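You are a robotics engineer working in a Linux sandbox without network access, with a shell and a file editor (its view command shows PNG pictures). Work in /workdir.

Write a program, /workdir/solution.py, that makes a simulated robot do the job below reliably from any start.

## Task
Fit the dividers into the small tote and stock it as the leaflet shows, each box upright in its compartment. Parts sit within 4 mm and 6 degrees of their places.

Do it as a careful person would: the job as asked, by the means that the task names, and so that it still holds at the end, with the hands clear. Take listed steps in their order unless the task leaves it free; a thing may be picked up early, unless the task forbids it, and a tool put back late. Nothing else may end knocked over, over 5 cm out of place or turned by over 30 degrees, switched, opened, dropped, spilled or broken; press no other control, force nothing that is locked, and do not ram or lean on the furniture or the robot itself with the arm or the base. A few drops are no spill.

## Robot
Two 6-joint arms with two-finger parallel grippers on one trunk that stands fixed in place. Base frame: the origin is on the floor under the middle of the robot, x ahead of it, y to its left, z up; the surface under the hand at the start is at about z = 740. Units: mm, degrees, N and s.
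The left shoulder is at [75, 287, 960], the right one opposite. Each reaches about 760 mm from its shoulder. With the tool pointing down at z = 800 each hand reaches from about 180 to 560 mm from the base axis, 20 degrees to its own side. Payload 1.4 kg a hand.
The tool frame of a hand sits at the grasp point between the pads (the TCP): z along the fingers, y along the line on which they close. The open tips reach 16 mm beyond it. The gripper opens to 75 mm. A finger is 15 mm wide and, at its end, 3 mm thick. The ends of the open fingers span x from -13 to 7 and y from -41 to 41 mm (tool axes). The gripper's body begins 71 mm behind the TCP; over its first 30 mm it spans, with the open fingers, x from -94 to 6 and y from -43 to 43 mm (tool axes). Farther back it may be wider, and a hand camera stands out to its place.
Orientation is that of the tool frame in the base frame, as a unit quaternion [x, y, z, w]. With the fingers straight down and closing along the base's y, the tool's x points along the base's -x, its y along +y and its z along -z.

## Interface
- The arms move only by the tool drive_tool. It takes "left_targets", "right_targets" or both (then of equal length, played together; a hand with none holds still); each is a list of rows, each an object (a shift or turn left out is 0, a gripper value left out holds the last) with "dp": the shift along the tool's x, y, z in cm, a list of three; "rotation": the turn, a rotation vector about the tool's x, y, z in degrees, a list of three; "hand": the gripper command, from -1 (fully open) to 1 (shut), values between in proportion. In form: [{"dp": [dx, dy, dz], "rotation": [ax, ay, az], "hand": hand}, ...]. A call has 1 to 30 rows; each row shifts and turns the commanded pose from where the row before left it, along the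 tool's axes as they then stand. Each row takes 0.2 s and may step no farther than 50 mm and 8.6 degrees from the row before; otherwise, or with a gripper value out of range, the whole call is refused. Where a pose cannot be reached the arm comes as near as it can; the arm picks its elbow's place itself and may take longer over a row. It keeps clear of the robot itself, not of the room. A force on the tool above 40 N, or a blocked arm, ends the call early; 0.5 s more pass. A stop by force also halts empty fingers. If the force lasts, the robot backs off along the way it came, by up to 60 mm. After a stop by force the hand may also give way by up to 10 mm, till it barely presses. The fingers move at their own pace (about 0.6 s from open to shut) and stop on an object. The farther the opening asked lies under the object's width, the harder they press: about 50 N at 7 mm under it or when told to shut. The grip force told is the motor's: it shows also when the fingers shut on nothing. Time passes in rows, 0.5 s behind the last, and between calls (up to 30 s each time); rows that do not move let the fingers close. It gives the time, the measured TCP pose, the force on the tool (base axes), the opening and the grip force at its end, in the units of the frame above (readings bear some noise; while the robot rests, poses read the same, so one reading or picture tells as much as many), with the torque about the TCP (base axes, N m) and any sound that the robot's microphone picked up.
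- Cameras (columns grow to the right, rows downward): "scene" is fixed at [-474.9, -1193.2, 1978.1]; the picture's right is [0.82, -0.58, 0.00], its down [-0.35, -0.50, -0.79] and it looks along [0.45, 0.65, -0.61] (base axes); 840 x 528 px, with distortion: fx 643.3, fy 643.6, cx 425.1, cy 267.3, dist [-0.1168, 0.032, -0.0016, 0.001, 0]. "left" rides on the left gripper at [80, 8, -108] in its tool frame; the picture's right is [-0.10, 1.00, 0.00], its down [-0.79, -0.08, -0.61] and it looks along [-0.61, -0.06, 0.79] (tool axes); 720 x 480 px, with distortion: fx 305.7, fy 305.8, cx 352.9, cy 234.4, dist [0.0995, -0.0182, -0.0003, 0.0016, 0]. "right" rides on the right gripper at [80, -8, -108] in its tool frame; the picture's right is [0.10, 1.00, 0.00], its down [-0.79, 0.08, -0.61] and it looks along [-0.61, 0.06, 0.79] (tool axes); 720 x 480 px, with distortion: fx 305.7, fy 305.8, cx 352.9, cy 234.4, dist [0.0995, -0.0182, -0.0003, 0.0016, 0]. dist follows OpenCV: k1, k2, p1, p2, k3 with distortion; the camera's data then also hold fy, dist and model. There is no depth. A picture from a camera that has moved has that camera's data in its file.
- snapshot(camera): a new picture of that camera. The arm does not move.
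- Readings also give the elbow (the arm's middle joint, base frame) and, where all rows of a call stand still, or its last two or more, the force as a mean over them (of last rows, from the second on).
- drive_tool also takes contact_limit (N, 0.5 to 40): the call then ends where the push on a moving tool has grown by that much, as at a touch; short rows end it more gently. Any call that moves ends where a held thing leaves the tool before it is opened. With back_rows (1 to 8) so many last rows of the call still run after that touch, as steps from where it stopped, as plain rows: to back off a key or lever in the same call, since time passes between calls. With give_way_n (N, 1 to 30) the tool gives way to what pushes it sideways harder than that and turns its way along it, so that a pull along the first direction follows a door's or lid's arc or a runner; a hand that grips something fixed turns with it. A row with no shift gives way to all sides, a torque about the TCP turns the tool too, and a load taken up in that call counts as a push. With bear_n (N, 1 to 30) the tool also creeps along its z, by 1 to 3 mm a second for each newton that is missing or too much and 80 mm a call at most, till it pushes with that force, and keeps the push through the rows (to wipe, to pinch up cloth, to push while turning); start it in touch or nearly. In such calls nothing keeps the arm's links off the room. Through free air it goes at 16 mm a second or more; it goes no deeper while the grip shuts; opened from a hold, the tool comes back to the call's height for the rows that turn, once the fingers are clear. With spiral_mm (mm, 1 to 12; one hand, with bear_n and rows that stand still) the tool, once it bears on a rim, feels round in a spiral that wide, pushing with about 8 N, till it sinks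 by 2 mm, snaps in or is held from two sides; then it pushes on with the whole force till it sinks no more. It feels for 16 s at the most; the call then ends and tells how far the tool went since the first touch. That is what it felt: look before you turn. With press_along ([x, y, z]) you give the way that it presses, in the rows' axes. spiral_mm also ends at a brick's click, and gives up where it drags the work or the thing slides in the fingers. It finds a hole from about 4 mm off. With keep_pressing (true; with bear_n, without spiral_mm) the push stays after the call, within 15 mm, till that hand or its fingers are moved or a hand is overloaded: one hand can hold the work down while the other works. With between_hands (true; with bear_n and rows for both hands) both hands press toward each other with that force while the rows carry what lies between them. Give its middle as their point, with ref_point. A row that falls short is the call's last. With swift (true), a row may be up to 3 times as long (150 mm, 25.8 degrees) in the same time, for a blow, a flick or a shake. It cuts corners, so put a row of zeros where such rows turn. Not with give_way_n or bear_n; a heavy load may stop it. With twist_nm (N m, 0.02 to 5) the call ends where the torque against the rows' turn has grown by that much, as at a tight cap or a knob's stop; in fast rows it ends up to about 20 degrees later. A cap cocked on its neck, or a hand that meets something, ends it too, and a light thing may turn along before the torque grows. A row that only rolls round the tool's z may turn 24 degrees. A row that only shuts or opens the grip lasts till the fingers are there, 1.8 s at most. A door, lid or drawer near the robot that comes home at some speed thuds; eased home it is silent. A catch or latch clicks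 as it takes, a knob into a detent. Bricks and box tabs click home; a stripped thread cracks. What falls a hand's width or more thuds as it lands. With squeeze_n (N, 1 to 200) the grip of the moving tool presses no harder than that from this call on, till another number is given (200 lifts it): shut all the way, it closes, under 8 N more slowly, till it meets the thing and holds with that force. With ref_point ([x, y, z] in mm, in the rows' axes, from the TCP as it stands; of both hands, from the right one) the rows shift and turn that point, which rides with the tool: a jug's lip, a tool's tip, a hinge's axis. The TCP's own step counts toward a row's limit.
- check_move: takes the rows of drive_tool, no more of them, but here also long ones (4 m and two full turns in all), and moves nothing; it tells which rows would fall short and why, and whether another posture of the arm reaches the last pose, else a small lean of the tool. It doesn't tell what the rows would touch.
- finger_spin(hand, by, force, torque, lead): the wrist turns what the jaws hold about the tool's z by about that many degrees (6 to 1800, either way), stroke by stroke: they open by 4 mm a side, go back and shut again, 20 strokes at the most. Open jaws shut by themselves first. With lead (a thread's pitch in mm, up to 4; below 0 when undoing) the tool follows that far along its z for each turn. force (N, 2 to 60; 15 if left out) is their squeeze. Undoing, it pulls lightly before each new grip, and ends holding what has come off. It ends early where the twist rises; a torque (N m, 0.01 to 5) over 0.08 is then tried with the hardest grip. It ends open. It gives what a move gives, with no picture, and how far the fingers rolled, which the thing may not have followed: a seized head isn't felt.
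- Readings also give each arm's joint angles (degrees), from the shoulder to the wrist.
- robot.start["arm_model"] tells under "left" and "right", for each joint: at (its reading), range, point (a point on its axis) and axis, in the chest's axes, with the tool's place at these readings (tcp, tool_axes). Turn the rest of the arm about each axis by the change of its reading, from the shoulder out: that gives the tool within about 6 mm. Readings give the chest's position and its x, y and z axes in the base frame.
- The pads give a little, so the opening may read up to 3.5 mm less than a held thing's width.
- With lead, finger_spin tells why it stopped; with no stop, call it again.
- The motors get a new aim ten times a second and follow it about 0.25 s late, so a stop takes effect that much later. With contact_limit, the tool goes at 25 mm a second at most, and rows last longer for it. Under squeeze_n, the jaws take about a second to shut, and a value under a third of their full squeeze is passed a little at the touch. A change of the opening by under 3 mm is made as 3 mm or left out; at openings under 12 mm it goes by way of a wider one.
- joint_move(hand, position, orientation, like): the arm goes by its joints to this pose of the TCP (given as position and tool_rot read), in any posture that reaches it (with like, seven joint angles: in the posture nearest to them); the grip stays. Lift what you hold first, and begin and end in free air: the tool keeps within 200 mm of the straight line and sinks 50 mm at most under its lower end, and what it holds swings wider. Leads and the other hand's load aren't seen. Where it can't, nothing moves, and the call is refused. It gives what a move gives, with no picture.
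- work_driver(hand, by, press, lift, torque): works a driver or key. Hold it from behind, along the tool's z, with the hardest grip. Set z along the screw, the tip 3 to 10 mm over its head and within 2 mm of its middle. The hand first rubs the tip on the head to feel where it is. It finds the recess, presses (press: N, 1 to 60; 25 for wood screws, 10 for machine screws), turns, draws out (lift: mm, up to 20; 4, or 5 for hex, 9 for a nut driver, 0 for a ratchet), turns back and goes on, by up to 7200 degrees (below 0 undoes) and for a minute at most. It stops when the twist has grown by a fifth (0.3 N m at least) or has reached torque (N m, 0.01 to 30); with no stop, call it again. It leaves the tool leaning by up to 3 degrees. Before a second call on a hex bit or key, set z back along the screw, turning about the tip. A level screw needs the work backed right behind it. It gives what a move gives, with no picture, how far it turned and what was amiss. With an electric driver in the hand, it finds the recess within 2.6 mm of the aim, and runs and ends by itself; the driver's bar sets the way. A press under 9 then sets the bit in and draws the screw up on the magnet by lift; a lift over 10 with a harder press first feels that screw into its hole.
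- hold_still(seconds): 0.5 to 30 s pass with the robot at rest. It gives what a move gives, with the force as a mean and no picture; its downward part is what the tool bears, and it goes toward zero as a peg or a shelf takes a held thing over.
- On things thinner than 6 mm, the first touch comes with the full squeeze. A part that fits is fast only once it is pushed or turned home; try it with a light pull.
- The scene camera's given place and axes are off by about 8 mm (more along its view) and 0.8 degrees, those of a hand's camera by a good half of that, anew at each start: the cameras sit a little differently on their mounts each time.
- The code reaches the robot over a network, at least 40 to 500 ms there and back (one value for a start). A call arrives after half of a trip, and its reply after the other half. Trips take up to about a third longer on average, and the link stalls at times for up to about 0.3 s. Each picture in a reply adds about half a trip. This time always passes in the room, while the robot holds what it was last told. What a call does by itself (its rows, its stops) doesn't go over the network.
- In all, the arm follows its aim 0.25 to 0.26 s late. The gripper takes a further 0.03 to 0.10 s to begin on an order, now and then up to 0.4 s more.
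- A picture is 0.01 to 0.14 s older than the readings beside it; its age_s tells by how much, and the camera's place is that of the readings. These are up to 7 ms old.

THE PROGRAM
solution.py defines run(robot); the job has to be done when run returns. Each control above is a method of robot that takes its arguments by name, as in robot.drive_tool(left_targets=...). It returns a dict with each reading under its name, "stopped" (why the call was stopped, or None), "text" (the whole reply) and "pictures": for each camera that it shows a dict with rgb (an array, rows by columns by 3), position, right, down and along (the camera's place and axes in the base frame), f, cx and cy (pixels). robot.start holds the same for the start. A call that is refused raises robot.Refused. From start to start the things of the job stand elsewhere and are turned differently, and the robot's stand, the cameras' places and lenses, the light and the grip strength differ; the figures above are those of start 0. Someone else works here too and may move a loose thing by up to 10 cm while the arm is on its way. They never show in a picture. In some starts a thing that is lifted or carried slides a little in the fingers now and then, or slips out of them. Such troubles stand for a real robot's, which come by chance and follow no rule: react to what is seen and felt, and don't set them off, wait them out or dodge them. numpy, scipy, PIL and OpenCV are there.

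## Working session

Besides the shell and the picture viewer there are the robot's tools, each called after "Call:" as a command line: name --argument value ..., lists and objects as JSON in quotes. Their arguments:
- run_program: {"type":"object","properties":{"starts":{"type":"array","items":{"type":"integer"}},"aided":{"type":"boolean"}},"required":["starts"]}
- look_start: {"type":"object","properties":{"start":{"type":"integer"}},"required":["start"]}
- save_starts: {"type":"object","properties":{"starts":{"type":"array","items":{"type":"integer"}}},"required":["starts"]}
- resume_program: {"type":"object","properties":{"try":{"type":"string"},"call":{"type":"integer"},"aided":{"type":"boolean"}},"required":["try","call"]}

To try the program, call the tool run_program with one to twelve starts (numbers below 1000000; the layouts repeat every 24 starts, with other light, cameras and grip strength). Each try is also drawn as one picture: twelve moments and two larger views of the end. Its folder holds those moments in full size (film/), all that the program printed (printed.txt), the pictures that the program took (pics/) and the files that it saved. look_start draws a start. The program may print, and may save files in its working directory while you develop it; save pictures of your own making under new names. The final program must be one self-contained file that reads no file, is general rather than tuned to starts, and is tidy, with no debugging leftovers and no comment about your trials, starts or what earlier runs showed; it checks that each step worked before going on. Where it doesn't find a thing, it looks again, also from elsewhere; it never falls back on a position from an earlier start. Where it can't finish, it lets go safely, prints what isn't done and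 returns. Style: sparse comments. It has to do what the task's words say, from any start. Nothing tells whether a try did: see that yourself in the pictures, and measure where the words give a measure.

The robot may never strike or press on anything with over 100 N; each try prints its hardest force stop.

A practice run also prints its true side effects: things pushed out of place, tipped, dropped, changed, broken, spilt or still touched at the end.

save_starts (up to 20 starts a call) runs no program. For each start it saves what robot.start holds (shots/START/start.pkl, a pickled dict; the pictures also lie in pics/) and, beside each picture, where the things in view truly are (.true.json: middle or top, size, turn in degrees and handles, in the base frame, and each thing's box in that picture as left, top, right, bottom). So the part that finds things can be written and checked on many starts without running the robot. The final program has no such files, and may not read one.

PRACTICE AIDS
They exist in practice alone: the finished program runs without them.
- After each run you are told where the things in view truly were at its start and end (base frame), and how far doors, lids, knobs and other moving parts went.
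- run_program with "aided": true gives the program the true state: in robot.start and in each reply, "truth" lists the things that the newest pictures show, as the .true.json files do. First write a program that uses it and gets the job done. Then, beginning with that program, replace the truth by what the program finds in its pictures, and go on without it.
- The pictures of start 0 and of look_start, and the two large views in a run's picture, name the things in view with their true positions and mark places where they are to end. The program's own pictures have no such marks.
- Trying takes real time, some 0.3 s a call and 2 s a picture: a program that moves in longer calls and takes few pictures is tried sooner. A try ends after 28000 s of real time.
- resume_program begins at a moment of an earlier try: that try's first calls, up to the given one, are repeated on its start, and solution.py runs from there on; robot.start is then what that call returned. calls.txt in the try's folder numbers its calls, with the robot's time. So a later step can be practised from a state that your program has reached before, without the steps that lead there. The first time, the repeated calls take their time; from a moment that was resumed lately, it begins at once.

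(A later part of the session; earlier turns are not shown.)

View /workdir/tmp/a.png

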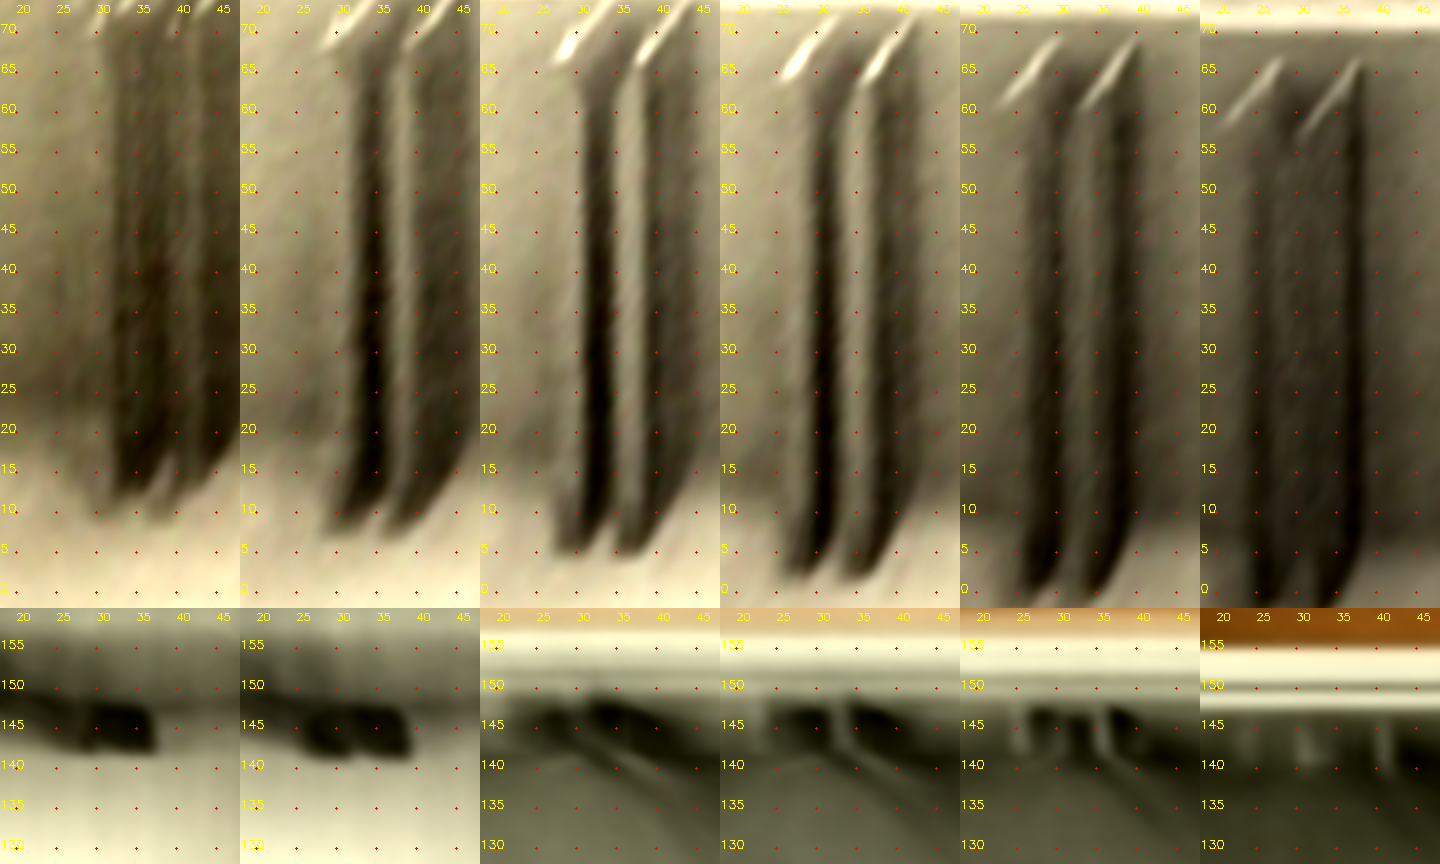

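```bash
cd /workdir; ls; ls src tmp runs; cat src/kin.py; cat src/exp2.py
```

```text
pics
runs
shots
solution.py
src
start0
tmp
runs:
002_start1
004_start7
005_start7
006_start12
006_start5
006_start7
007_start7
008_start12
008_start5
009_start16
009_start5

src:
exp2.py
exp_base.py
kin.py

tmp:
a.png
an.py
an2.py
an3.py
b.png
ba.py
fit_006_start12.pkl
fit_006_start5.pkl
fit_006_start7.pkl
fr.py
geo.py
geo2.py
geo3.py
hand0.py
kin0.py
leaf.py
m0.png
m1.png
m2.png
m3.png
mm.py
mont.py
ov0.py
reach.py
sv.py
tab.py
th_006_start12.pkl
th_006_start5.pkl
th_006_start7.pkl
views.pkl
zoom.py
import numpy as np
from scipy.spatial.transform import Rotation as Rot
LO=np.array([-148,-88,2,-88,2,-118.]); HI=np.array([173,118,175,88,178,118.])
TCP=np.array([44,0,166.3])
def rot(axis,deg): 
    return Rot.from_euler(axis,deg,degrees=True).as_matrix()
def down(yaw=0,pitch=0,roll=0):
    return rot('z',yaw)@rot('y',-pitch)@rot('x',roll)@np.diag([-1.,1,-1])
def fk(side,q):
    s=1 if side=='right' else -1
    R=rot('z',s*q[0]); p=np.array([60,-300*s,960.])+R@[20,0,0]
    R=R@rot('y',q[1]); p=p+R@[0,0,264]
    R=R@rot('y',q[2]); p=p+R@[-60,0,245]
    R=R@rot('y',q[3]); p=p+R@[0,0,74]
    R=R@rot('x',s*(q[4]-90))@rot('z',s*q[5])
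    return p+R@TCP,R
def ik(side,p,R):
    s=1 if side=='right' else -1
    W=p-R@TCP-[60,-300*s,960]
    az=np.arctan2(W[1],W[0]); c,sn=np.cos(az),np.sin(az)
    M=np.array([[c,sn,0],[-sn,c,0],[0,0,1]])@R
    b=-np.arcsin(np.clip(M[1,2],-1,1)); th=np.arctan2(M[0,2],M[2,2])%(2*np.pi); g=np.arctan2(M[1,0],M[1,1])
    r=np.hypot(W[0],W[1])-20-74*np.sin(th); z=W[2]-74*np.cos(th)
    L1,L2,dl=264,np.hypot(60,245),np.arctan2(60,245)
    ce=(r*r+z*z-L1*L1-L2*L2)/(2*L1*L2)
    if abs(ce)>1: return None
    e=np.arccos(ce); q2=np.arctan2(r,z)-np.arctan2(L2*np.sin(e),L1+L2*np.cos(e)); q3=e+dl
    q=np.degrees([s*az,q2,q3,th-q2-q3,s*b,s*g]); q[4]+=90
    return q
def margin(q):
    if q is None: return -99
    return min((q-LO).min(),(HI-q).min(),q[2]-20)
import numpy as np
from scipy.spatial.transform import Rotation as Rot
LO=np.array([-148,-88,2,-88,2,-118.]); HI=np.array([173,118,175,88,178,118.])
TCP=np.array([44,0,166.3])
def rot(axis,deg): 
    return Rot.from_euler(axis,deg,degrees=True).as_matrix()
def down(yaw=0,pitch=0,roll=0):
    return rot('z',yaw)@rot('y',-pitch)@rot('x',roll)@np.diag([-1.,1,-1])
def fk(side,q):
    s=1 if side=='right' else -1
    R=rot('z',s*q[0]); p=np.array([60,-300*s,960.])+R@[20,0,0]
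    R=R@rot('y',q[1]); p=p+R@[0,0,264]
    R=R@rot('y',q[2]); p=p+R@[-60,0,245]
    R=R@rot('y',q[3]); p=p+R@[0,0,74]
    R=R@rot('x',s*(q[4]-90))@rot('z',s*q[5])
    return p+R@TCP,R
def ik(side,p,R):
    s=1 if side=='right' else -1
    W=p-R@TCP-[60,-300*s,960]
    az=np.arctan2(W[1],W[0]); c,sn=np.cos(az),np.sin(az)
    M=np.array([[c,sn,0],[-sn,c,0],[0,0,1]])@R
    b=-np.arcsin(np.clip(M[1,2],-1,1)); th=np.arctan2(M[0,2],M[2,2])%(2*np.pi); g=np.arctan2(M[1,0],M[1,1])
    r=np.hypot(W[0],W[1])-20-74*np.sin(th); z=W[2]-74*np.cos(th)
    L1,L2,dl=264,np.hypot(60,245),np.arctan2(60,245)
    ce=(r*r+z*z-L1*L1-L2*L2)/(2*L1*L2)
    if abs(ce)>1: return None
    e=np.arccos(ce); q2=np.arctan2(r,z)-np.arctan2(L2*np.sin(e),L1+L2*np.cos(e)); q3=e+dl
    q=np.degrees([s*az,q2,q3,th-q2-q3,s*b,s*g]); q[4]+=90
    return q
def margin(q):
    if q is None: return -99
    return min((q-LO).min(),(HI-q).min(),q[2]-20)
import numpy as np, pickle, time
from scipy.spatial.transform import Rotation as Rot
LOG=[]
class Arm:
    def __init__(s,robot,side):
        s.robot=robot; s.side=side; s.r=robot.start
        s.p,s.R=s.read()
    def read(s):
        return np.array(s.r[s.side+'_position'],float),Rot.from_quat(s.r[s.side+'_tool_rot']).as_matrix()
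    def go(s,p=None,R=None,hand=None,step=30,rstep=8,extra=0,**kw):
        p=s.p if p is None else np.array(p,float); R=s.R if R is None else R
        rv=Rot.from_matrix(s.R.T@R).as_rotvec(degrees=True)
        n=int(max(1,np.ceil(np.linalg.norm(p-s.p)/step),np.ceil(np.linalg.norm(rv)/rstep)))
        rows=[];Rc=s.R.copy()
        for i in range(n):
            row={'dp':(Rc.T@(p-s.p)/n/10).tolist(),'rotation':(rv/n).tolist()}
            if hand is not None: row['hand']=hand
            rows.append(row); Rc=Rc@Rot.from_rotvec(rv/n,degrees=True).as_matrix()
        rows+=[{'dp':[0,0,0]}]*extra
        for i in range(0,len(rows),30):
            s.r=s.robot.drive_tool(**{s.side+'_targets':rows[i:i+30]},**kw)
        s.p,s.R=p,R
        q,Q=s.read()
        LOG.append(dict(kind='go',side=s.side,p=p,R=R,r={k:v for k,v in s.r.items() if k not in('pictures','truth','text')}))
        pass
    def goj(s,p,R,hand=None):
        q0=ik(s.side,s.p,s.R); q1=ik(s.side,np.array(p,float),R)
        n=1
        while True:
            W=[fk(s.side,q0+(q1-q0)*t) for t in np.linspace(0,1,n+1)]
            if all(np.linalg.norm(a[0]-b[0])<35 and Rot.from_matrix(a[1].T@b[1]).magnitude()<np.radians(8) for a,b in zip(W,W[1:])): break
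            n+=1
        rows=[{'dp':(a[1].T@(b[0]-a[0])/10).tolist(),'rotation':Rot.from_matrix(a[1].T@b[1]).as_rotvec(degrees=True).tolist()} for a,b in zip(W,W[1:])]
        if hand is not None: rows[0]['hand']=hand
        rows+=[{'dp':[0,0,0]}]
        for i in range(0,len(rows),30):
            s.r=s.robot.drive_tool(**{s.side+'_targets':rows[i:i+30]})
        s.p,s.R=W[-1]
        q,Q=s.read()
        LOG.append(dict(kind='go',side=s.side,p=s.p,R=s.R,r={k:v for k,v in s.r.items() if k not in('pictures','truth','text')}))
        pass
    def snap(s,cam=None):
        r=s.robot.snapshot(camera=cam or s.side)
        LOG.append(dict(kind='snap',side=s.side,cam=cam or s.side,pic=r['pictures'][cam or s.side],truth=r.get('truth'),r={k:v for k,v in s.r.items() if k not in('pictures','truth','text')}))
        return r['pictures'][cam or s.side]
def save(robot):
    pickle.dump(dict(log=LOG,start={k:v for k,v in robot.start.items()}),open('log.pkl','wb'))
def rows_q(a,Q,hand=None,**kw):
    W=[(a.p,a.R)]+[fk(a.side,q) for q in Q]
    rows=[{'dp':(u[1].T@(v[0]-u[0])/10).tolist(),'rotation':Rot.from_matrix(u[1].T@v[1]).as_rotvec(degrees=True).tolist()} for u,v in zip(W,W[1:])]
    a.r=a.robot.drive_tool(**{a.side+'_targets':rows},**kw); a.p,a.R=W[-1]
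def jac(side,q):
    p,R=fk(side,q);J=[]
    for e in np.eye(6)*.01:
        p2,R2=fk(side,q+e);J.append(np.r_[p2-p,Rot.from_matrix(R2@R.T).as_rotvec(degrees=True)]/.01)
    return np.array(J).T
def qread(a):
    q=np.delete(a.r[a.side+'_joint angles'],2);p,R=fk(a.side,q);pr,Rr=a.read()
    e=np.r_[pr-p,Rot.from_matrix(Rr@R.T).as_rotvec(degrees=True)];J=jac(a.side,q);w=np.array([.1]*3+[.05]*3)**-2
    return q+np.linalg.solve(J.T@(J*w[:,None])+np.eye(6)/.05**2,J.T@(w*e))
```

```bash
cd /workdir; cat tmp/an.py; cat tmp/an3.py
```

```text
import sys; sys.path.insert(0,'/workdir/src')
from kin import *
import cv2,pickle,time
np.set_printoptions(precision=2,suppress=True,linewidth=200)
def T4(R,p):
    T=np.eye(4);T[:3,:3]=R;T[:3,3]=p;return T
def camT(p):
    R=np.array([p['right'],p['down'],p['along']]).T
    return T4(Rot.from_matrix(R).as_matrix(),p['position'])
def app(T,P): return P@T[:3,:3].T+T[:3,3]
def inv(T): return T4(T[:3,:3].T,-T[:3,:3].T@T[:3,3])
def ex(v): return T4(Rot.from_rotvec(v[3:]).as_matrix(),v[:3])
def lg(T): return np.r_[T[:3,3],Rot.from_matrix(T[:3,:3]).as_rotvec()]
def pix(p,q):
    z=np.maximum(q[...,2],1e-3); x=q[...,0]/z;y=q[...,1]/z; r=np.minimum(x*x+y*y,2.4); k1,k2,p1,p2,_=p['dist']
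    f=1+k1*r+k2*r*r
    return np.stack([p['f']*(x*f+2*p1*x*y+p2*(r+2*x*x))+p['cx'],p['fy']*(y*f+p1*(r+2*y*y)+2*p2*x*y)+p['cy']],-1)
def thingT(t): return T4(rot('z',t['yaw']),t['centre'])
def model(th,step=5):
    P=[];D=[];I=[];O=[]
    for i,t in enumerate(th):
        h=np.array(t['size'])/2;T=thingT(t)
        C=np.array([[-1,-1,1],[1,-1,1],[1,1,1],[-1,1,1],[-1,-1,1]])*h
        for k in range(4):
            L=np.linalg.norm(C[k+1]-C[k]); n=max(1,int(L/step)); s=(np.arange(n)+.5)/n
            d=(C[k+1]-C[k])/L
            P.append(app(T,C[k]+s[:,None]*(C[k+1]-C[k])));D.append(np.tile(T[:3,:3]@d,(n,1)));I+= [i]*n
    return np.vstack(P),np.vstack(D),np.array(I)
def hidden(th,c,P,I):
    H=np.zeros(len(P),bool)
    for i,t in enumerate(th):
        Ti=inv(thingT(t));o=app(Ti,c);d=app(Ti,P)-o;h=np.array(t['size'])/2
        a=(-h-o)/d;b=(h-o)/d;lo=np.minimum(a,b).max(1);hi=np.maximum(a,b).min(1)
        H|=(lo<hi)&(lo<.99)&(hi>0)&(I!=i)
    return H
def handmask(pics):
    S=np.array([cv2.GaussianBlur(p['rgb'],(0,0),1).max(2) for p in pics]); m=(np.percentile(S,85,axis=0)<95).astype(np.uint8)
    m=cv2.morphologyEx(m,cv2.MORPH_CLOSE,np.ones((15,15),np.uint8)); m=cv2.morphologyEx(m,cv2.MORPH_OPEN,np.ones((3,3),np.uint8))
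    return cv2.dilate(m,np.ones((11,11),np.uint8))
def usable(p,mask,q):
    uv=pix(p,q);h,w=mask.shape
    ok=(q[...,2]>20)&(uv[...,0]>3)&(uv[...,0]<w-4)&(uv[...,1]>3)&(uv[...,1]<h-4)
    u=np.where(ok[...,None],uv,0).astype(int)
    return uv,ok&(mask[u[...,1],u[...,0]]==0)
def search(img,uv,n,r):
    o=np.arange(-r-1,r+1.01,.5);t=np.stack([-n[:,1],n[:,0]],1);pr=0
    for k in(-1,0,1):
        xy=(uv[:,None]+o[None,:,None]*n[:,None]+k*t[:,None]).astype(np.float32)
        pr=pr+cv2.remap(img,xy[...,0],xy[...,1],cv2.INTER_CUBIC,borderMode=cv2.BORDER_REPLICATE)/3
    g=np.linalg.norm(pr[:,2:]-pr[:,:-2],axis=2);o=o[1:-1]
    a,b,c=g[:,:-2],g[:,1:-1],g[:,2:]
    pk=(b>a)&(b>=c)&(b>7)
    off=o[1:-1]+.25*(a-c)/np.minimum(a-2*b+c,-1e-6)
    return np.where(pk,off,1e3),np.where(pk,b,0),pr
def fit(p,img,mask,T,th,M,rs=(12,6,3,2),prior=(15,.1)):
    P,D,I=M;T0=T
    vis=~hidden(th,T[:3,3],P,I)
    for r in rs:
        q=app(inv(T),P);uv,ok=usable(p,mask,q);ok&=vis&(q[:,2]<650)
        if ok.sum()<20: return T,0,0,None
        q=q[ok];uv=uv[ok];t=pix(p,q+D[ok]@T[:3,:3]*.1)-uv;t/=np.linalg.norm(t,axis=1)[:,None];n=np.stack([t[:,1],-t[:,0]],1)
        off,g,pr=search(img,uv,n,r)
        J=np.stack([((pix(p,app(inv(ex(e)),q))-uv)*n).sum(1)/e.sum() for e in np.diag([.01]*3+[1e-4]*3)],1)
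        v=np.zeros(6)
        for s in (r/2,r/3,r/4,r/4):
            res=off-(J@v)[:,None];k=np.argmax(np.sqrt(g)/(1+(res/s)**2),1);e=res[np.arange(len(k)),k]
            w=1/(1+(e/s)**2)**2*(abs(e)<100)
            H=J.T@(J*w[:,None])/s**2+np.diag([prior[0]**-2]*3+[prior[1]**-2]*3)*10
            v=v+np.linalg.solve(H,J.T@(w*e)/s**2)
        T=T@ex(v)
    return T,(abs(e)<1).sum(),len(e),np.linalg.inv(H)
def glob_fit(p,mask,T,th,M,rng,N=4000,sc=1):
    img=p['rgb'].astype(np.float32);P,D,I=M
    e=cv2.Canny(cv2.GaussianBlur(p['rgb'],(0,0),1),25,50);b=cv2.GaussianBlur(img,(0,0),1.2)
    gx=cv2.Sobel(b,-1,1,0);gy=cv2.Sobel(b,-1,0,1);an=.5*np.arctan2(2*(gx*gy).sum(2),(gx*gx-gy*gy).sum(2))%np.pi
    DT=np.array([np.minimum(cv2.distanceTransform(((e==0)|(abs((an-k*np.pi/8+np.pi/2)%np.pi-np.pi/2)>.3)).astype(np.uint8),cv2.DIST_L2,3),14) for k in range(8)])
    q=app(inv(T),P);uv,ok=usable(p,mask,q);ok&=~hidden(th,T[:3,3],P,I)&(q[:,2]<650)
    idx=np.flatnonzero(ok);idx=idx[::max(1,len(idx)//150)];q=q[idx];t=pix(p,q+D[idx]@T[:3,:3])-uv[idx]
    if len(idx)<10: return T,0,0,None
    kb=np.round((np.arctan2(t[:,0],-t[:,1])%np.pi)/(np.pi/8)).astype(int)%8
    mu=np.zeros((1,6));sg=np.array([8,8,8,.06,.06,.06])*sc;c=np.array([0,0,100.])
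    for it in range(4):
        V=mu[rng.integers(len(mu),size=N)]+rng.normal(size=(N,6))*sg
        Rm=Rot.from_rotvec(V[:,3:]).as_matrix();tt=V[:,:3]+c-Rm@c
        Q=np.einsum('nji,npj->npi',Rm,q[None]-tt[:,None]);uv,ok=usable(p,mask,Q);u=np.where(ok[...,None],uv,0).astype(int)
        s=np.where(ok,DT[kb[None],u[...,1],u[...,0]],8).mean(1);o=np.argsort(s)[:40];mu=V[o];sg=sg*.45
    best=None
    for k in o[:40:8]:
        r=fit(p,img,mask,T@T4(Rm[k],tt[k]),th,M,(6,3,2))
        if best is None or r[1]>best[1]: best=r
    return best
if __name__=='__main__':
  for run in sys.argv[1:]:
    d=pickle.load(open(f'runs/{run}/log.pkl','rb'));th=d['start']['truth'];M=model(th);out=[];rng=np.random.default_rng(0)
    for side in('right','left'):
        S=[l for l in d['log'] if l['kind']=='snap' and l['cam']==side];mask=handmask([l['pic'] for l in S])
        for l in S:
            p=l['pic'];T0=camT(p);T,n,N,C=glob_fit(p,mask,T0,th,M,rng)
            r=l['r'];Tt=T4(Rot.from_quat(r[side+'_tool_rot']).as_matrix(),r[side+'_position'])
            out.append(dict(side=side,T=T,T0=T0,Tt=Tt,n=n,N=N,C=C,q=np.delete(r[side+'_joint angles'],2)))
    pickle.dump(out,open(f'tmp/fit_{run}.pkl','wb'))
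from an import *
from scipy.optimize import least_squares
def chain(side,q,dl=np.zeros(6)):
    s=1 if side=='right' else -1
    R=rot('z',s*q[0]); p0=np.array([60,-300*s,960.]); p=p0+R@[20+dl[0],0,0]; O=[p0];A=[np.array([0,0,s])]
    O+=[p];A+=[R[:,1]];R=R@rot('y',q[1]); p=p+R@[0,0,264+dl[1]]
    O+=[p];A+=[R[:,1]];R=R@rot('y',q[2]); p=p+R@[-60,dl[4],245+dl[2]]
    O+=[p];A+=[R[:,1]];R=R@rot('y',q[3]); p=p+R@[0,0,74+dl[3]]
    O+=[p,p];A+=[R[:,0]*s];R=R@rot('x',s*(q[4]-90));A+=[R[:,2]*s];R=R@rot('z',s*q[5])
    return T4(R,p+R@TCP),np.array(O),np.array(A)
def torque(side,q):
    T,O,A=chain(side,q)
    M=[(1,1.3,(O[1]+O[2])/2),(2,1.0,(O[2]+O[3])/2),(3,.45,(O[3]+O[4])/2),(4,.35,O[4]),(5,.7,O[4]+T[:3,:3]@[8,0,70])]
    return np.array([sum(m*np.cross(c-O[j],[0,0,-9.81e-3])@A[j] for k,m,c in M if k>=j) for j in range(6)])
def load(run,side):
    out=[o for o in pickle.load(open(f'tmp/fit_{run}.pkl','rb')) if o['side']==side]
    d=pickle.load(open(f'runs/{run}/log.pkl','rb'));L=d['log']
    G=[L[i-1] for i,l in enumerate(L) if l['kind']=='snap' and l['cam']==side]
    C=np.mean([lg(inv(o['Tt'])@o['T0']) for o in out],0);C=ex(C)
    for o,g in zip(out,G):
        Tt=o['T0']@inv(C);o['q']=ik(side,o['Tt'][:3,3],Tt[:3,:3]);o['tau']=torque(side,o['q']);o['lag']=ik(side,g['p'],g['R'])-o['q']
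    return [o for o in out if o['n']>.85*o['N'] and o['N']>150],C
if __name__=='__main__':
  for run in ('006_start7','006_start5','006_start12'):
    for side in('right','left'):
        out,C=load(run,side)
        print(run,side,len(out))
        for name,use in [('off+cam','oc'),('+flex','ocf'),('+flex+base','ocfb'),('+flex+lash','ocfl'),('+flex+glash','ocfg'),('+flex+scale','ocfs'),('+flex+len','ocfd'),('all','ocfblsdg')]:
            pri=dict(o=[3]*6,c=[4,4,4,.01,.01,.01],f=[1]*6,b=[3,3,3,.01,.01,.01],l=[.5]*6,s=[.02]*6,d=[2]*6,g=[1]*6)
            sg=np.concatenate([pri[k] for k in use])
            def res(x,raw=False):
                P={k:np.zeros(6) for k in pri};P.update({k:x[6*i:6*i+6] for i,k in enumerate(use)});r=[]
                for o in out:
                    q=o['q']+P['o']+P['f']*o['tau']+P['l']*np.tanh(o['lag']/.2)+P['s']*(o['q']-[20,10,100,60,90,0])+P['g']*np.tanh(o['tau']/.05)
                    T=ex(P['b'])@chain(side,q,P['d'])[0]@C@ex(P['c']);v=lg(inv(T)@o['T']);r.append(np.r_[v[:3],np.degrees(v[3:])])
                r=np.array(r)
                return r if raw else np.r_[(r/([1]*3+[.3]*3)).ravel(),x/sg]
            x=least_squares(res,np.zeros(len(sg)),x_scale=sg,max_nfev=6).x
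            print('  ',name,res(x,True).std(0),{k:x[6*i:6*i+6].round(2).tolist() for i,k in enumerate(use)} if name in('all','+flex+lash') else '')
```

```bash
cd /workdir; cat tmp/ba.py | head -80; cat tmp/hand0.py; cat tmp/tab.py; python tmp/tab.py; cat tmp/mm.py; cat shots/0/pics/*scene*.true.json | head -60
```

```text
from an import *
for run in sys.argv[1:]:
    d=pickle.load(open(f'runs/{run}/log.pkl','rb'));th=[dict(t) for t in d['start']['truth']];out=pickle.load(open(f'tmp/fit_{run}.pkl','rb'))
    S=[l for side in('right','left') for l in d['log'] if l['kind']=='snap' and l['cam']==side]
    masks={s:handmask([l['pic'] for l in S if l['cam']==s]) for s in('right','left')}
    th0=[dict(t) for t in th]
    K={s:np.zeros(6) for s in masks}
    def cam(l,k):
        p=dict(l['pic']);p['f']*=1+k[0];p['fy']*=1+k[0];p['cx']+=k[1];p['cy']+=k[2];p['dist']=p['dist']+[k[3],k[4],0,0,0];return p
    for it in range(8):
        P,D,I=model(th);no=3*len(th);n=no+12+6*len(S);H=np.zeros((n,n));g=np.zeros(n);E=[]
        for i,(l,o) in enumerate(zip(S,out)):
            p=cam(l,K[l['cam']]);T=o['T'];c=no+12+6*i;H[c:c+6,c:c+6]+=np.diag([1e-3]*3+[10]*3)
            q=app(inv(T),P);uv,ok=usable(p,masks[l['cam']],q);ok&=~hidden(th,T[:3,3],P,I)&(q[:,2]<650)
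            q=q[ok];uv=uv[ok];t=pix(p,q+D[ok]@T[:3,:3]*.1)-uv;t/=np.linalg.norm(t,axis=1)[:,None];nn=np.stack([t[:,1],-t[:,0]],1)
            off,gg,pr=search(p['rgb'].astype(np.float32),uv,nn,3);off=off-K[l['cam']][5]
            s=.7 if it<3 else .4
            k=np.argmax(np.sqrt(gg)/(1+(off/s)**2),1);e=off[np.arange(len(k)),k];w=1/(1+(e/s)**2)**2*(abs(e)<100)
            G=np.stack([((pix(p,q+a*.01)-uv)*nn).sum(1)/.01 for a in np.eye(3)],1);Gw=G@T[:3,:3].T
            J=np.zeros((len(q),no+12+6));J[:,-6:-3]=-G;J[:,-3:]=-np.cross(q,G)
            cs=np.array([t['centre'] for t in th])[I[ok]];r=np.arange(len(q))
            J[r,3*I[ok]]=Gw[:,0];J[r,3*I[ok]+1]=Gw[:,1];J[r,3*I[ok]+2]=np.cross(P[ok]-cs,Gw)[:,2]
            b=no+6*(l['cam']=='left')
            for j in range(5): J[:,b+j]=((pix(cam(l,K[l['cam']]+np.eye(6)[j]*1e-4),q)-uv)*nn).sum(1)/1e-4
            J[:,b+5]=1
            idx=np.r_[:no+12,c:c+6];H[np.ix_(idx,idx)]+=J.T@(J*w[:,None])/.3**2;g[idx]+=J.T@(w*np.where(w>0,e,0))/.3**2
            E.append(e[abs(e)<1]);o['n']=(abs(e)<1).sum();o['N']=len(e)
        for i,(t,t0) in enumerate(zip(th,th0)):
            w=np.array([.3,.3,.005])**-2;H[3*i:3*i+3,3*i:3*i+3]+=np.diag(w);g[3*i:3*i+3]+=w*np.r_[np.subtract(t0['centre'],t['centre'])[:2],np.radians(t0['yaw']-t['yaw'])]
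        H[no:no+12,no:no+12]+=np.diag([1e4,.1,.1,1e4,1e4,1]*2)*(1 if it>2 else 1e8)
        x=np.linalg.solve(H,g)
        for i,t in enumerate(th): t['centre']=np.array(t['centre'])+[x[3*i],x[3*i+1],0];t['yaw']+=np.degrees(x[3*i+2])
        K['right']+=x[no:no+6];K['left']+=x[no+6:no+12]
        for i,o in enumerate(out): o['T']=o['T']@ex(x[no+12+6*i:no+18+6*i])
        if it in(2,7): print(run,it,np.concatenate(E).std().round(3),{k:v.round(4).tolist() for k,v in K.items()})
    print([ (np.subtract(t['centre'],t0['centre'])[:2].round(1).tolist(),round(float(t['yaw']-t0['yaw']),1)) for t,t0 in zip(th,th0)])
    pickle.dump(out,open(f'tmp/fit_{run}.pkl','wb'));pickle.dump((th,K),open(f'tmp/th_{run}.pkl','wb'))
from an3 import *
def calib(run,side):
    out,C=load(run,side)
    sg=np.r_[[3]*6,[6,6,9,.01,.01,.01],[.4]*6,[6,6,4,.01,.02,.02]]
    def tool(x,q): return ex(x[18:24])@chain(side,q+x[:6]+x[12:18]*torque(side,q))[0]
    def res(x):
        r=[]
        for o in out:
            v=lg(inv(tool(x,o['q'])@C@ex(x[6:12]))@o['T']);r.append(np.r_[v[:3],np.degrees(v[3:])/.3])
        return np.r_[np.ravel(r),x/sg]
    x=least_squares(res,np.zeros(24),x_scale=sg,max_nfev=6).x
    return (lambda r:tool(x,ik(side,np.array(r[side+'_position']),Rot.from_quat(r[side+'_tool_rot']).as_matrix()))),C@ex(x[6:12])
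if __name__=='__main__':
    fr,Cr=calib('006_start7','right');fl,Cl=calib('006_start7','left');print(Cr,Cl)
    d=pickle.load(open('runs/007_start7/log.pkl','rb'));S=[l for l in d['log'] if l['kind']=='snap']
    ims=[]
    for i,ax,off in ((0,0,0),(1,1,0),(2,1,0),(3,1,-40),(4,0,0),(6,0,0)):
        l=S[i];Tc=fr(l['r'])@Cr;Tl=fl(l['r']);sc=2
        z0=-190 if i<6 else -300
        u,v=np.meshgrid(np.arange(-140,130,1/sc),np.arange(z0,z0+240,1/sc));P=np.zeros(u.shape+(3,));P[...,ax]=u;P[...,2]=v;P[...,1-ax]=off
        uv=pix(l['pic'],app(inv(Tc)@Tl,P)).astype(np.float32);im=cv2.remap(l['pic']['rgb'],uv[...,0],uv[...,1],cv2.INTER_CUBIC)
        im=(255*np.clip(im/160,0,1)**.7).astype(np.uint8)
        for a in range(-140,130,20):
            cv2.putText(im,str(a),((a+140)*sc,10),0,.3,(255,255,0))
            for b in range(-300,50,20): cv2.circle(im,((a+140)*sc,(b-z0)*sc),1,(0,255,0) if a and b else (255,0,0),-1)
        for b in range(-300,50,20): cv2.putText(im,str(b),(0,(b-z0)*sc),0,.3,(255,255,0))
        print(i,app(inv(Tl),Tc[:3,3]))
        ims.append(im)
    cv2.imwrite('tmp/a.png',np.vstack([np.hstack(ims[i:i+3]) for i in (0,3)])[:,:,::-1])
import json,glob
for s in range(24):
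    th={}
    for f in glob.glob(f'shots/{s}/pics/*.true.json'):
        for t in json.load(open(f))['things']:
            th[(t['name'],tuple(t['centre']))]=t
    out=[]
    for (n,c),t in sorted(th.items()):
        nn={'small tote':'TOTE','long divider':'L','short divider':'S','candle bulb box':'blu','gauze box':'pnk','loose tea box':'red','hand cream box':'org','ear plug box':'pur','small battery box':'grn'}.get(n,n)
        out.append(f"{nn}({c[0]:.0f},{c[1]:.0f},{t['yaw']:.0f})")
    print(s,len(th),' '.join(out), set(t['foot_top_z'][0] for t in th.values()))
0 16 blu(204,-234,155) blu(629,240,171) pur(348,-418,125) pur(549,-481,164) pnk(285,-278,-3) org(389,-258,-94) org(430,-327,92) L(186,-32,-91) L(230,-33,-91) red(272,449,-160) red(294,-73,-171) S(358,251,-82) S(401,257,-82) S(445,263,-82) grn(602,-359,-41) TOTE(454,-41,90) {746.0, 740.0}
1 16 blu(396,318,-174) blu(471,-272,108) pur(385,-336,174) pur(481,-374,109) pnk(596,-208,-127) org(475,-185,49) org(589,-348,13) L(316,-25,-93) L(360,-28,-93) red(283,203,-74) red(358,-236,114) S(503,396,-89) S(547,397,-89) S(591,397,-89) grn(739,-371,-97) TOTE(533,65,-87) {746.0, 740.0}
2 16 blu(378,392,147) blu(471,-211,-179) pur(302,-242,121) pur(308,-344,135) pnk(696,-220,68) org(581,-363,54) org(590,-158,-11) L(298,194,-108) L(340,180,-108) red(285,-128,155) red(394,529,-85) S(488,389,-77) S(531,399,-77) S(573,409,-77) grn(391,-296,7) TOTE(528,96,-95) {746.0, 740.0}
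3 16 blu(250,-335,117) blu(564,211,-107) pur(221,-429,-168) pur(292,-584,127) pnk(453,-553,-13) org(489,-282,-55) org(566,-445,20) L(230,-91,-79) L(273,-83,-79) red(290,237,61) red(301,-436,-158) S(410,251,-89) S(454,252,-89) S(498,253,-89) grn(429,-439,133) TOTE(467,-51,-77) {746.0, 740.0}
4 16 blu(283,212,-78) blu(565,-236,-49) pur(223,-296,-162) pur(348,-350,-155) pnk(402,-441,-119) org(291,-447,174) org(719,-222,112) L(245,18,-103) L(288,8,-103) red(610,392,159) red(625,-347,84) S(371,404,-122) S(408,381,-122) S(445,357,-122) grn(429,-286,-12) TOTE(488,36,-81) {746.0, 740.0}
5 16 blu(264,224,147) blu(311,-328,28) pur(419,-336,94) pur(426,-484,20) pnk(605,-380,44) org(419,-197,39) org(513,-208,-117) L(245,-16,-80) L(288,-8,-80) red(244,-437,143) red(291,365,-119) S(467,337,-68) S(507,353,-68) S(548,370,-68) grn(635,-260,-65) TOTE(455,41,94) {746.0, 740.0}
6 16 blu(307,151,148) blu(591,-308,89) pur(241,-323,-83) pur(300,-243,-100) pnk(402,-340,40) org(221,-247,-104) org(491,-351,-135) L(267,-52,-81) L(311,-45,-81) red(297,235,103) red(422,-527,-76) S(447,238,-119) S(485,217,-119) S(524,195,-119) grn(237,-442,90) TOTE(504,-72,-92) {746.0, 740.0}
7 16 blu(260,277,-162) blu(339,-633,45) pur(473,-535,-95) pur(514,-349,96) pnk(405,-340,-69) org(697,-537,7) org(698,-456,-103) L(238,-187,-77) L(281,-177,-77) red(242,-429,35) red(355,197,-76) S(468,174,-107) S(510,161,-107) S(552,148,-107) grn(392,-443,117) TOTE(447,-132,-92) {746.0, 740.0}
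8 16 blu(316,-274,-165) blu(652,377,176) pur(397,-189,-108) pur(570,-274,140) pnk(480,-265,-157) org(671,-185,143) org(686,-364,-140) L(340,16,-96) L(384,11,-96) red(340,-384,-92) red(362,255,-74) S(474,342,-93) S(518,340,-93) S(562,338,-93) grn(792,-348,179) TOTE(575,45,-78) {746.0, 740.0}
9 16 blu(437,221,-126) blu(473,-489,-141) pur(597,-373,108) pur(683,-529,-95) pnk(376,-369,31) org(285,-347,-55) org(510,-575,-10) L(300,-51,-89) L(344,-50,-89) red(292,238,-149) red(638,-601,95) S(527,206,-82) S(571,212,-82) S(614,218,-82) grn(496,-362,-84) TOTE(496,-121,-89) {746.0, 740.0}
10 16 blu(271,242,158) blu(361,-264,62) pur(252,-326,-126) pur(272,-206,101) pnk(590,-262,31) org(499,-178,-26) org(530,-403,53) L(266,15,-90) L(310,15,-90) red(331,331,-58) red(406,-501,-153) S(442,325,-92) S(486,323,-92) S(530,321,-92) grn(342,-372,-126) TOTE(462,46,-95) {746.0, 740.0}
11 16 blu(569,-582,-27) blu(596,266,92) pur(362,-463,21) pur(559,-413,16) pnk(782,-327,-71) org(318,-378,-121) org(581,-311,-40) L(272,-15,-89) L(316,-14,-89) red(344,242,-86) red(448,-302,97) S(440,244,-98) S(484,238,-98) S(527,232,-98) grn(737,-438,16) TOTE(515,-88,-81) {746.0, 740.0}
12 16 blu(348,110,-130) blu(391,-461,127) pur(299,-473,-156) pur(691,-391,-179) pnk(596,-469,-102) org(425,-323,-102) org(575,-327,87) L(283,-121,-89) L(327,-120,-89) red(336,-563,27) red(449,148,-164) S(552,197,-101) S(595,188,-101) S(638,179,-101) grn(553,-559,100) TOTE(535,-99,-82) {746.0, 740.0}
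13 16 blu(404,177,-92) blu(650,-350,160) pur(360,-582,16) pur(528,-574,90) pnk(648,-258,55) org(395,-354,49) org(520,-412,-76) L(336,-67,-101) L(379,-76,-101) red(427,268,72) red(459,-258,98) S(566,290,-116) S(606,270,-116) S(645,251,-116) grn(361,-464,120) TOTE(550,-47,-90) {746.0, 740.0}
14 16 blu(308,161,73) blu(523,-569,5) pur(284,-397,-68) pur(354,-645,-31) pnk(712,-460,-23) org(544,-452,94) org(674,-585,-169) L(302,-79,-91) L(346,-80,-91) red(360,284,18) red(515,-358,89) S(467,249,-112) S(508,233,-112) S(549,216,-112) grn(500,-658,139) TOTE(495,-90,-85) {746.0, 740.0}
15 16 blu(294,206,117) blu(669,-474,-154) pur(369,-452,77) pur(445,-299,31) pnk(244,-257,152) org(533,-228,-154) org(625,-368,-89) L(220,-61,-85) L(263,-57,-85) red(340,-348,-90) red(691,249,29) S(386,317,-103) S(429,308,-103) S(472,298,-103) grn(293,-538,-144) TOTE(438,-13,-90) {746.0, 740.0}
16 16 blu(267,299,92) blu(336,-460,105) pur(235,-303,1) pur(610,-253,-27) pnk(346,-384,84) org(291,-117,12) org(521,-132,-103) L(265,79,-87) L(309,82,-87) red(319,440,-163) red(321,-295,163) S(448,417,-119) S(486,396,-119) S(525,374,-119) grn(536,-391,72) TOTE(451,91,-90) {746.0, 740.0}
17 16 blu(469,-192,41) blu(643,375,-122) pur(223,-314,42) pur(334,-486,-120) pnk(474,-433,-180) org(417,-327,-109) org(604,-398,134) L(252,45,-86) L(296,49,-86) red(335,-373,68) red(349,464,123) S(344,295,-83) S(388,300,-83) S(431,305,-83) grn(310,-291,113) TOTE(492,22,87) {746.0, 740.0}
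18 16 blu(318,271,-106) blu(722,-444,14) pur(479,-502,-116) pur(654,-289,7) pnk(302,-291,-65) org(379,-461,75) org(547,-302,-137) L(304,-49,-95) L(348,-53,-95) red(287,-375,-69) red(411,364,-115) S(496,290,-76) S(539,300,-76) S(581,311,-76) grn(401,-338,56) TOTE(501,-1,-92) {746.0, 740.0}
19 16 blu(401,440,57) blu(548,-413,-133) pur(340,-142,107) pur(500,-317,101) pnk(766,-335,40) org(291,-263,-1) org(550,-233,39) L(288,99,-101) L(331,91,-101) red(444,-492,18) red(698,345,51) S(492,343,-94) S(536,340,-94) S(580,338,-94) grn(289,-480,-46) TOTE(508,55,-87) {746.0, 740.0}
20 16 blu(560,353,104) blu(634,-295,-116) pur(254,-148,-22) pur(522,-259,-129) pnk(393,-458,9) org(244,-303,-57) org(365,-242,48) L(231,113,-85) L(275,117,-85) red(240,335,24) red(509,-115,47) S(381,385,-87) S(425,387,-87) S(469,389,-87) grn(443,-363,-130) TOTE(464,103,-88) {746.0, 740.0}
21 16 blu(422,-476,4) blu(628,243,-85) pur(249,-313,151) pur(577,-299,121) pnk(375,-226,100) org(281,-401,-103) org(576,-209,127) L(256,148,-83) L(300,154,-83) red(538,-464,72) red(717,302,53) S(430,355,-65) S(470,374,-65) S(510,393,-65) grn(465,-301,-128) TOTE(455,30,-90) {746.0, 740.0}
22 16 blu(304,270,-142) blu(467,-257,-86) pur(269,-315,5) pur(391,-400,-154) pnk(519,-363,51) org(336,-239,-166) org(631,-255,-41) L(218,-1,-94) L(262,-4,-94) red(335,484,129) red(653,-444,20) S(461,322,-107) S(503,309,-107) S(545,295,-107) grn(263,-414,-147) TOTE(441,-12,-90) {746.0, 740.0}
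23 16 blu(201,251,-48) blu(484,-375,-76) pur(514,-293,74) pur(572,-447,-55) pnk(278,-385,-96) org(209,-291,-22) org(403,-479,50) L(184,31,-86) L(228,34,-86) red(255,427,-54) red(386,-208,-1) S(397,299,-56) S(434,323,-56) S(471,348,-56) grn(593,-295,-91) TOTE(399,20,95) {746.0, 740.0}
import sys,cv2,numpy as np
out=sys.argv[1]; cols=int(sys.argv[2]); sc=float(sys.argv[3])
ims=[]
for f in sys.argv[4:]:
    im=cv2.imread(f); im=cv2.resize(im,(int(720*sc),int(480*sc)),interpolation=cv2.INTER_CUBIC if sc>1 else cv2.INTER_AREA)
    cv2.putText(im,f.split('/')[-1][:-4],(5,20),0,.6,(0,255,255),1); ims.append(im)
while len(ims)%cols: ims.append(np.zeros_like(ims[0]))
cv2.imwrite(out,np.vstack([np.hstack(ims[i:i+cols]) for i in range(0,len(ims),cols)]))
{"time_s": 0.0, "things": [{"name": "small tote", "centre": [454.0, -41.0, 775.0], "size": [310.0, 210.0, 70.0], "yaw": 90.0, "tilt": 0, "foot_top_z": [740.0, 810.0], "box": [417, 245, 523, 330]}, {"name": "long divider", "centre": [186.0, -32.0, 776.0], "size": [292.0, 3.0, 60.0], "yaw": -91.0, "tilt": 0, "foot_top_z": [746.0, 806.0]}, {"name": "long divider", "centre": [230.0, -33.0, 776.0], "size": [292.0, 3.0, 60.0], "yaw": -91.0, "tilt": 0, "foot_top_z": [746.0, 806.0], "box": [370, 276, 427, 341]}, {"name": "short divider", "centre": [358.0, 251.0, 776.0], "size": [192.0, 3.0, 60.0], "yaw": -82.0, "tilt": 0, "foot_top_z": [746.0, 806.0], "box": [363, 227, 393, 260]}, {"name": "short divider", "centre": [401.0, 257.0, 776.0], "size": [192.0, 3.0, 60.0], "yaw": -82.0, "tilt": 0, "foot_top_z": [746.0, 806.0], "box": [373, 222, 390, 244]}, {"name": "short divider", "centre": [445.0, 263.0, 776.0], "size": [192.0, 3.0, 60.0], "yaw": -82.0, "tilt": 0, "foot_top_z": [746.0, 806.0]}, {"name": "candle bulb box", "centre": [204.0, -234.0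, 788.0], "size": [52.0, 52.0, 96.0], "yaw": 155.0, "tilt": 0, "foot_top_z": [740.0, 836.0], "box": [419, 331, 443, 364]}, {"name": "candle bulb box", "centre": [629.0, 240.0, 788.0], "size": [52.0, 52.0, 96.0], "yaw": 171.0, "tilt": 0, "foot_top_z": [740.0, 836.0]}, {"name": "gauze box", "centre": [285.0, -278.0, 787.0], "size": [52.0, 52.0, 94.0], "yaw": -3.0, "tilt": 0, "foot_top_z": [740.0, 834.0], "box": [451, 328, 479, 372]}, {"name": "loose tea box", "centre": [294.0, -73.0, 786.0], "size": [52.0, 52.0, 92.0], "yaw": -171.0, "tilt": 0, "foot_top_z": [740.0, 832.0], "box": [416, 287, 437, 327]}, {"name": "hand cream box", "centre": [430.0, -327.0, 784.0], "size": [52.0, 52.0, 88.0], "yaw": 92.0, "tilt": 0, "foot_top_z": [740.0, 828.0], "box": [505, 319, 534, 356]}, {"name": "ear plug box", "centre": [549.0, -481.0, 783.0], "size": [52.0, 52.0, 86.0], "yaw": 164.0, "tilt": 0, "foot_top_z": [740.0, 826.0], "box": [576, 334, 608, 375]}, {"name": "loose tea box", "centre": [272.0, 449.0, 786.0], "size": [52.0, 52.0, 92.0], "yaw": -160.0, "tilt": 0, "foot_top_z": [740.0, 832.0], "box": [318, 208, 341, 242]}, {"name": "hand cream box", "centre": [389.0, -258.0, 784.0], "size": [52.0, 52.0, 88.0], "yaw": -94.0, "tilt": 0, "foot_top_z": [740.0, 828.0], "box": [478, 310, 506, 351]}, {"name": "ear plug box", "centre": [348.0, -418.0, 783.0], "size": [52.0, 52.0, 86.0], "yaw": 125.0, "tilt": 0, "foot_top_z": [740.0, 826.0], "box": [504, 352, 533, 395]}, {"name": "small battery box", "centre": [602.0, -359.0, 782.0], "size": [52.0, 52.0, 84.0], "yaw": -41.0, "tilt": 0, "foot_top_z": [740.0, 824.0], "box": [561, 304, 586, 340]}]}
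```

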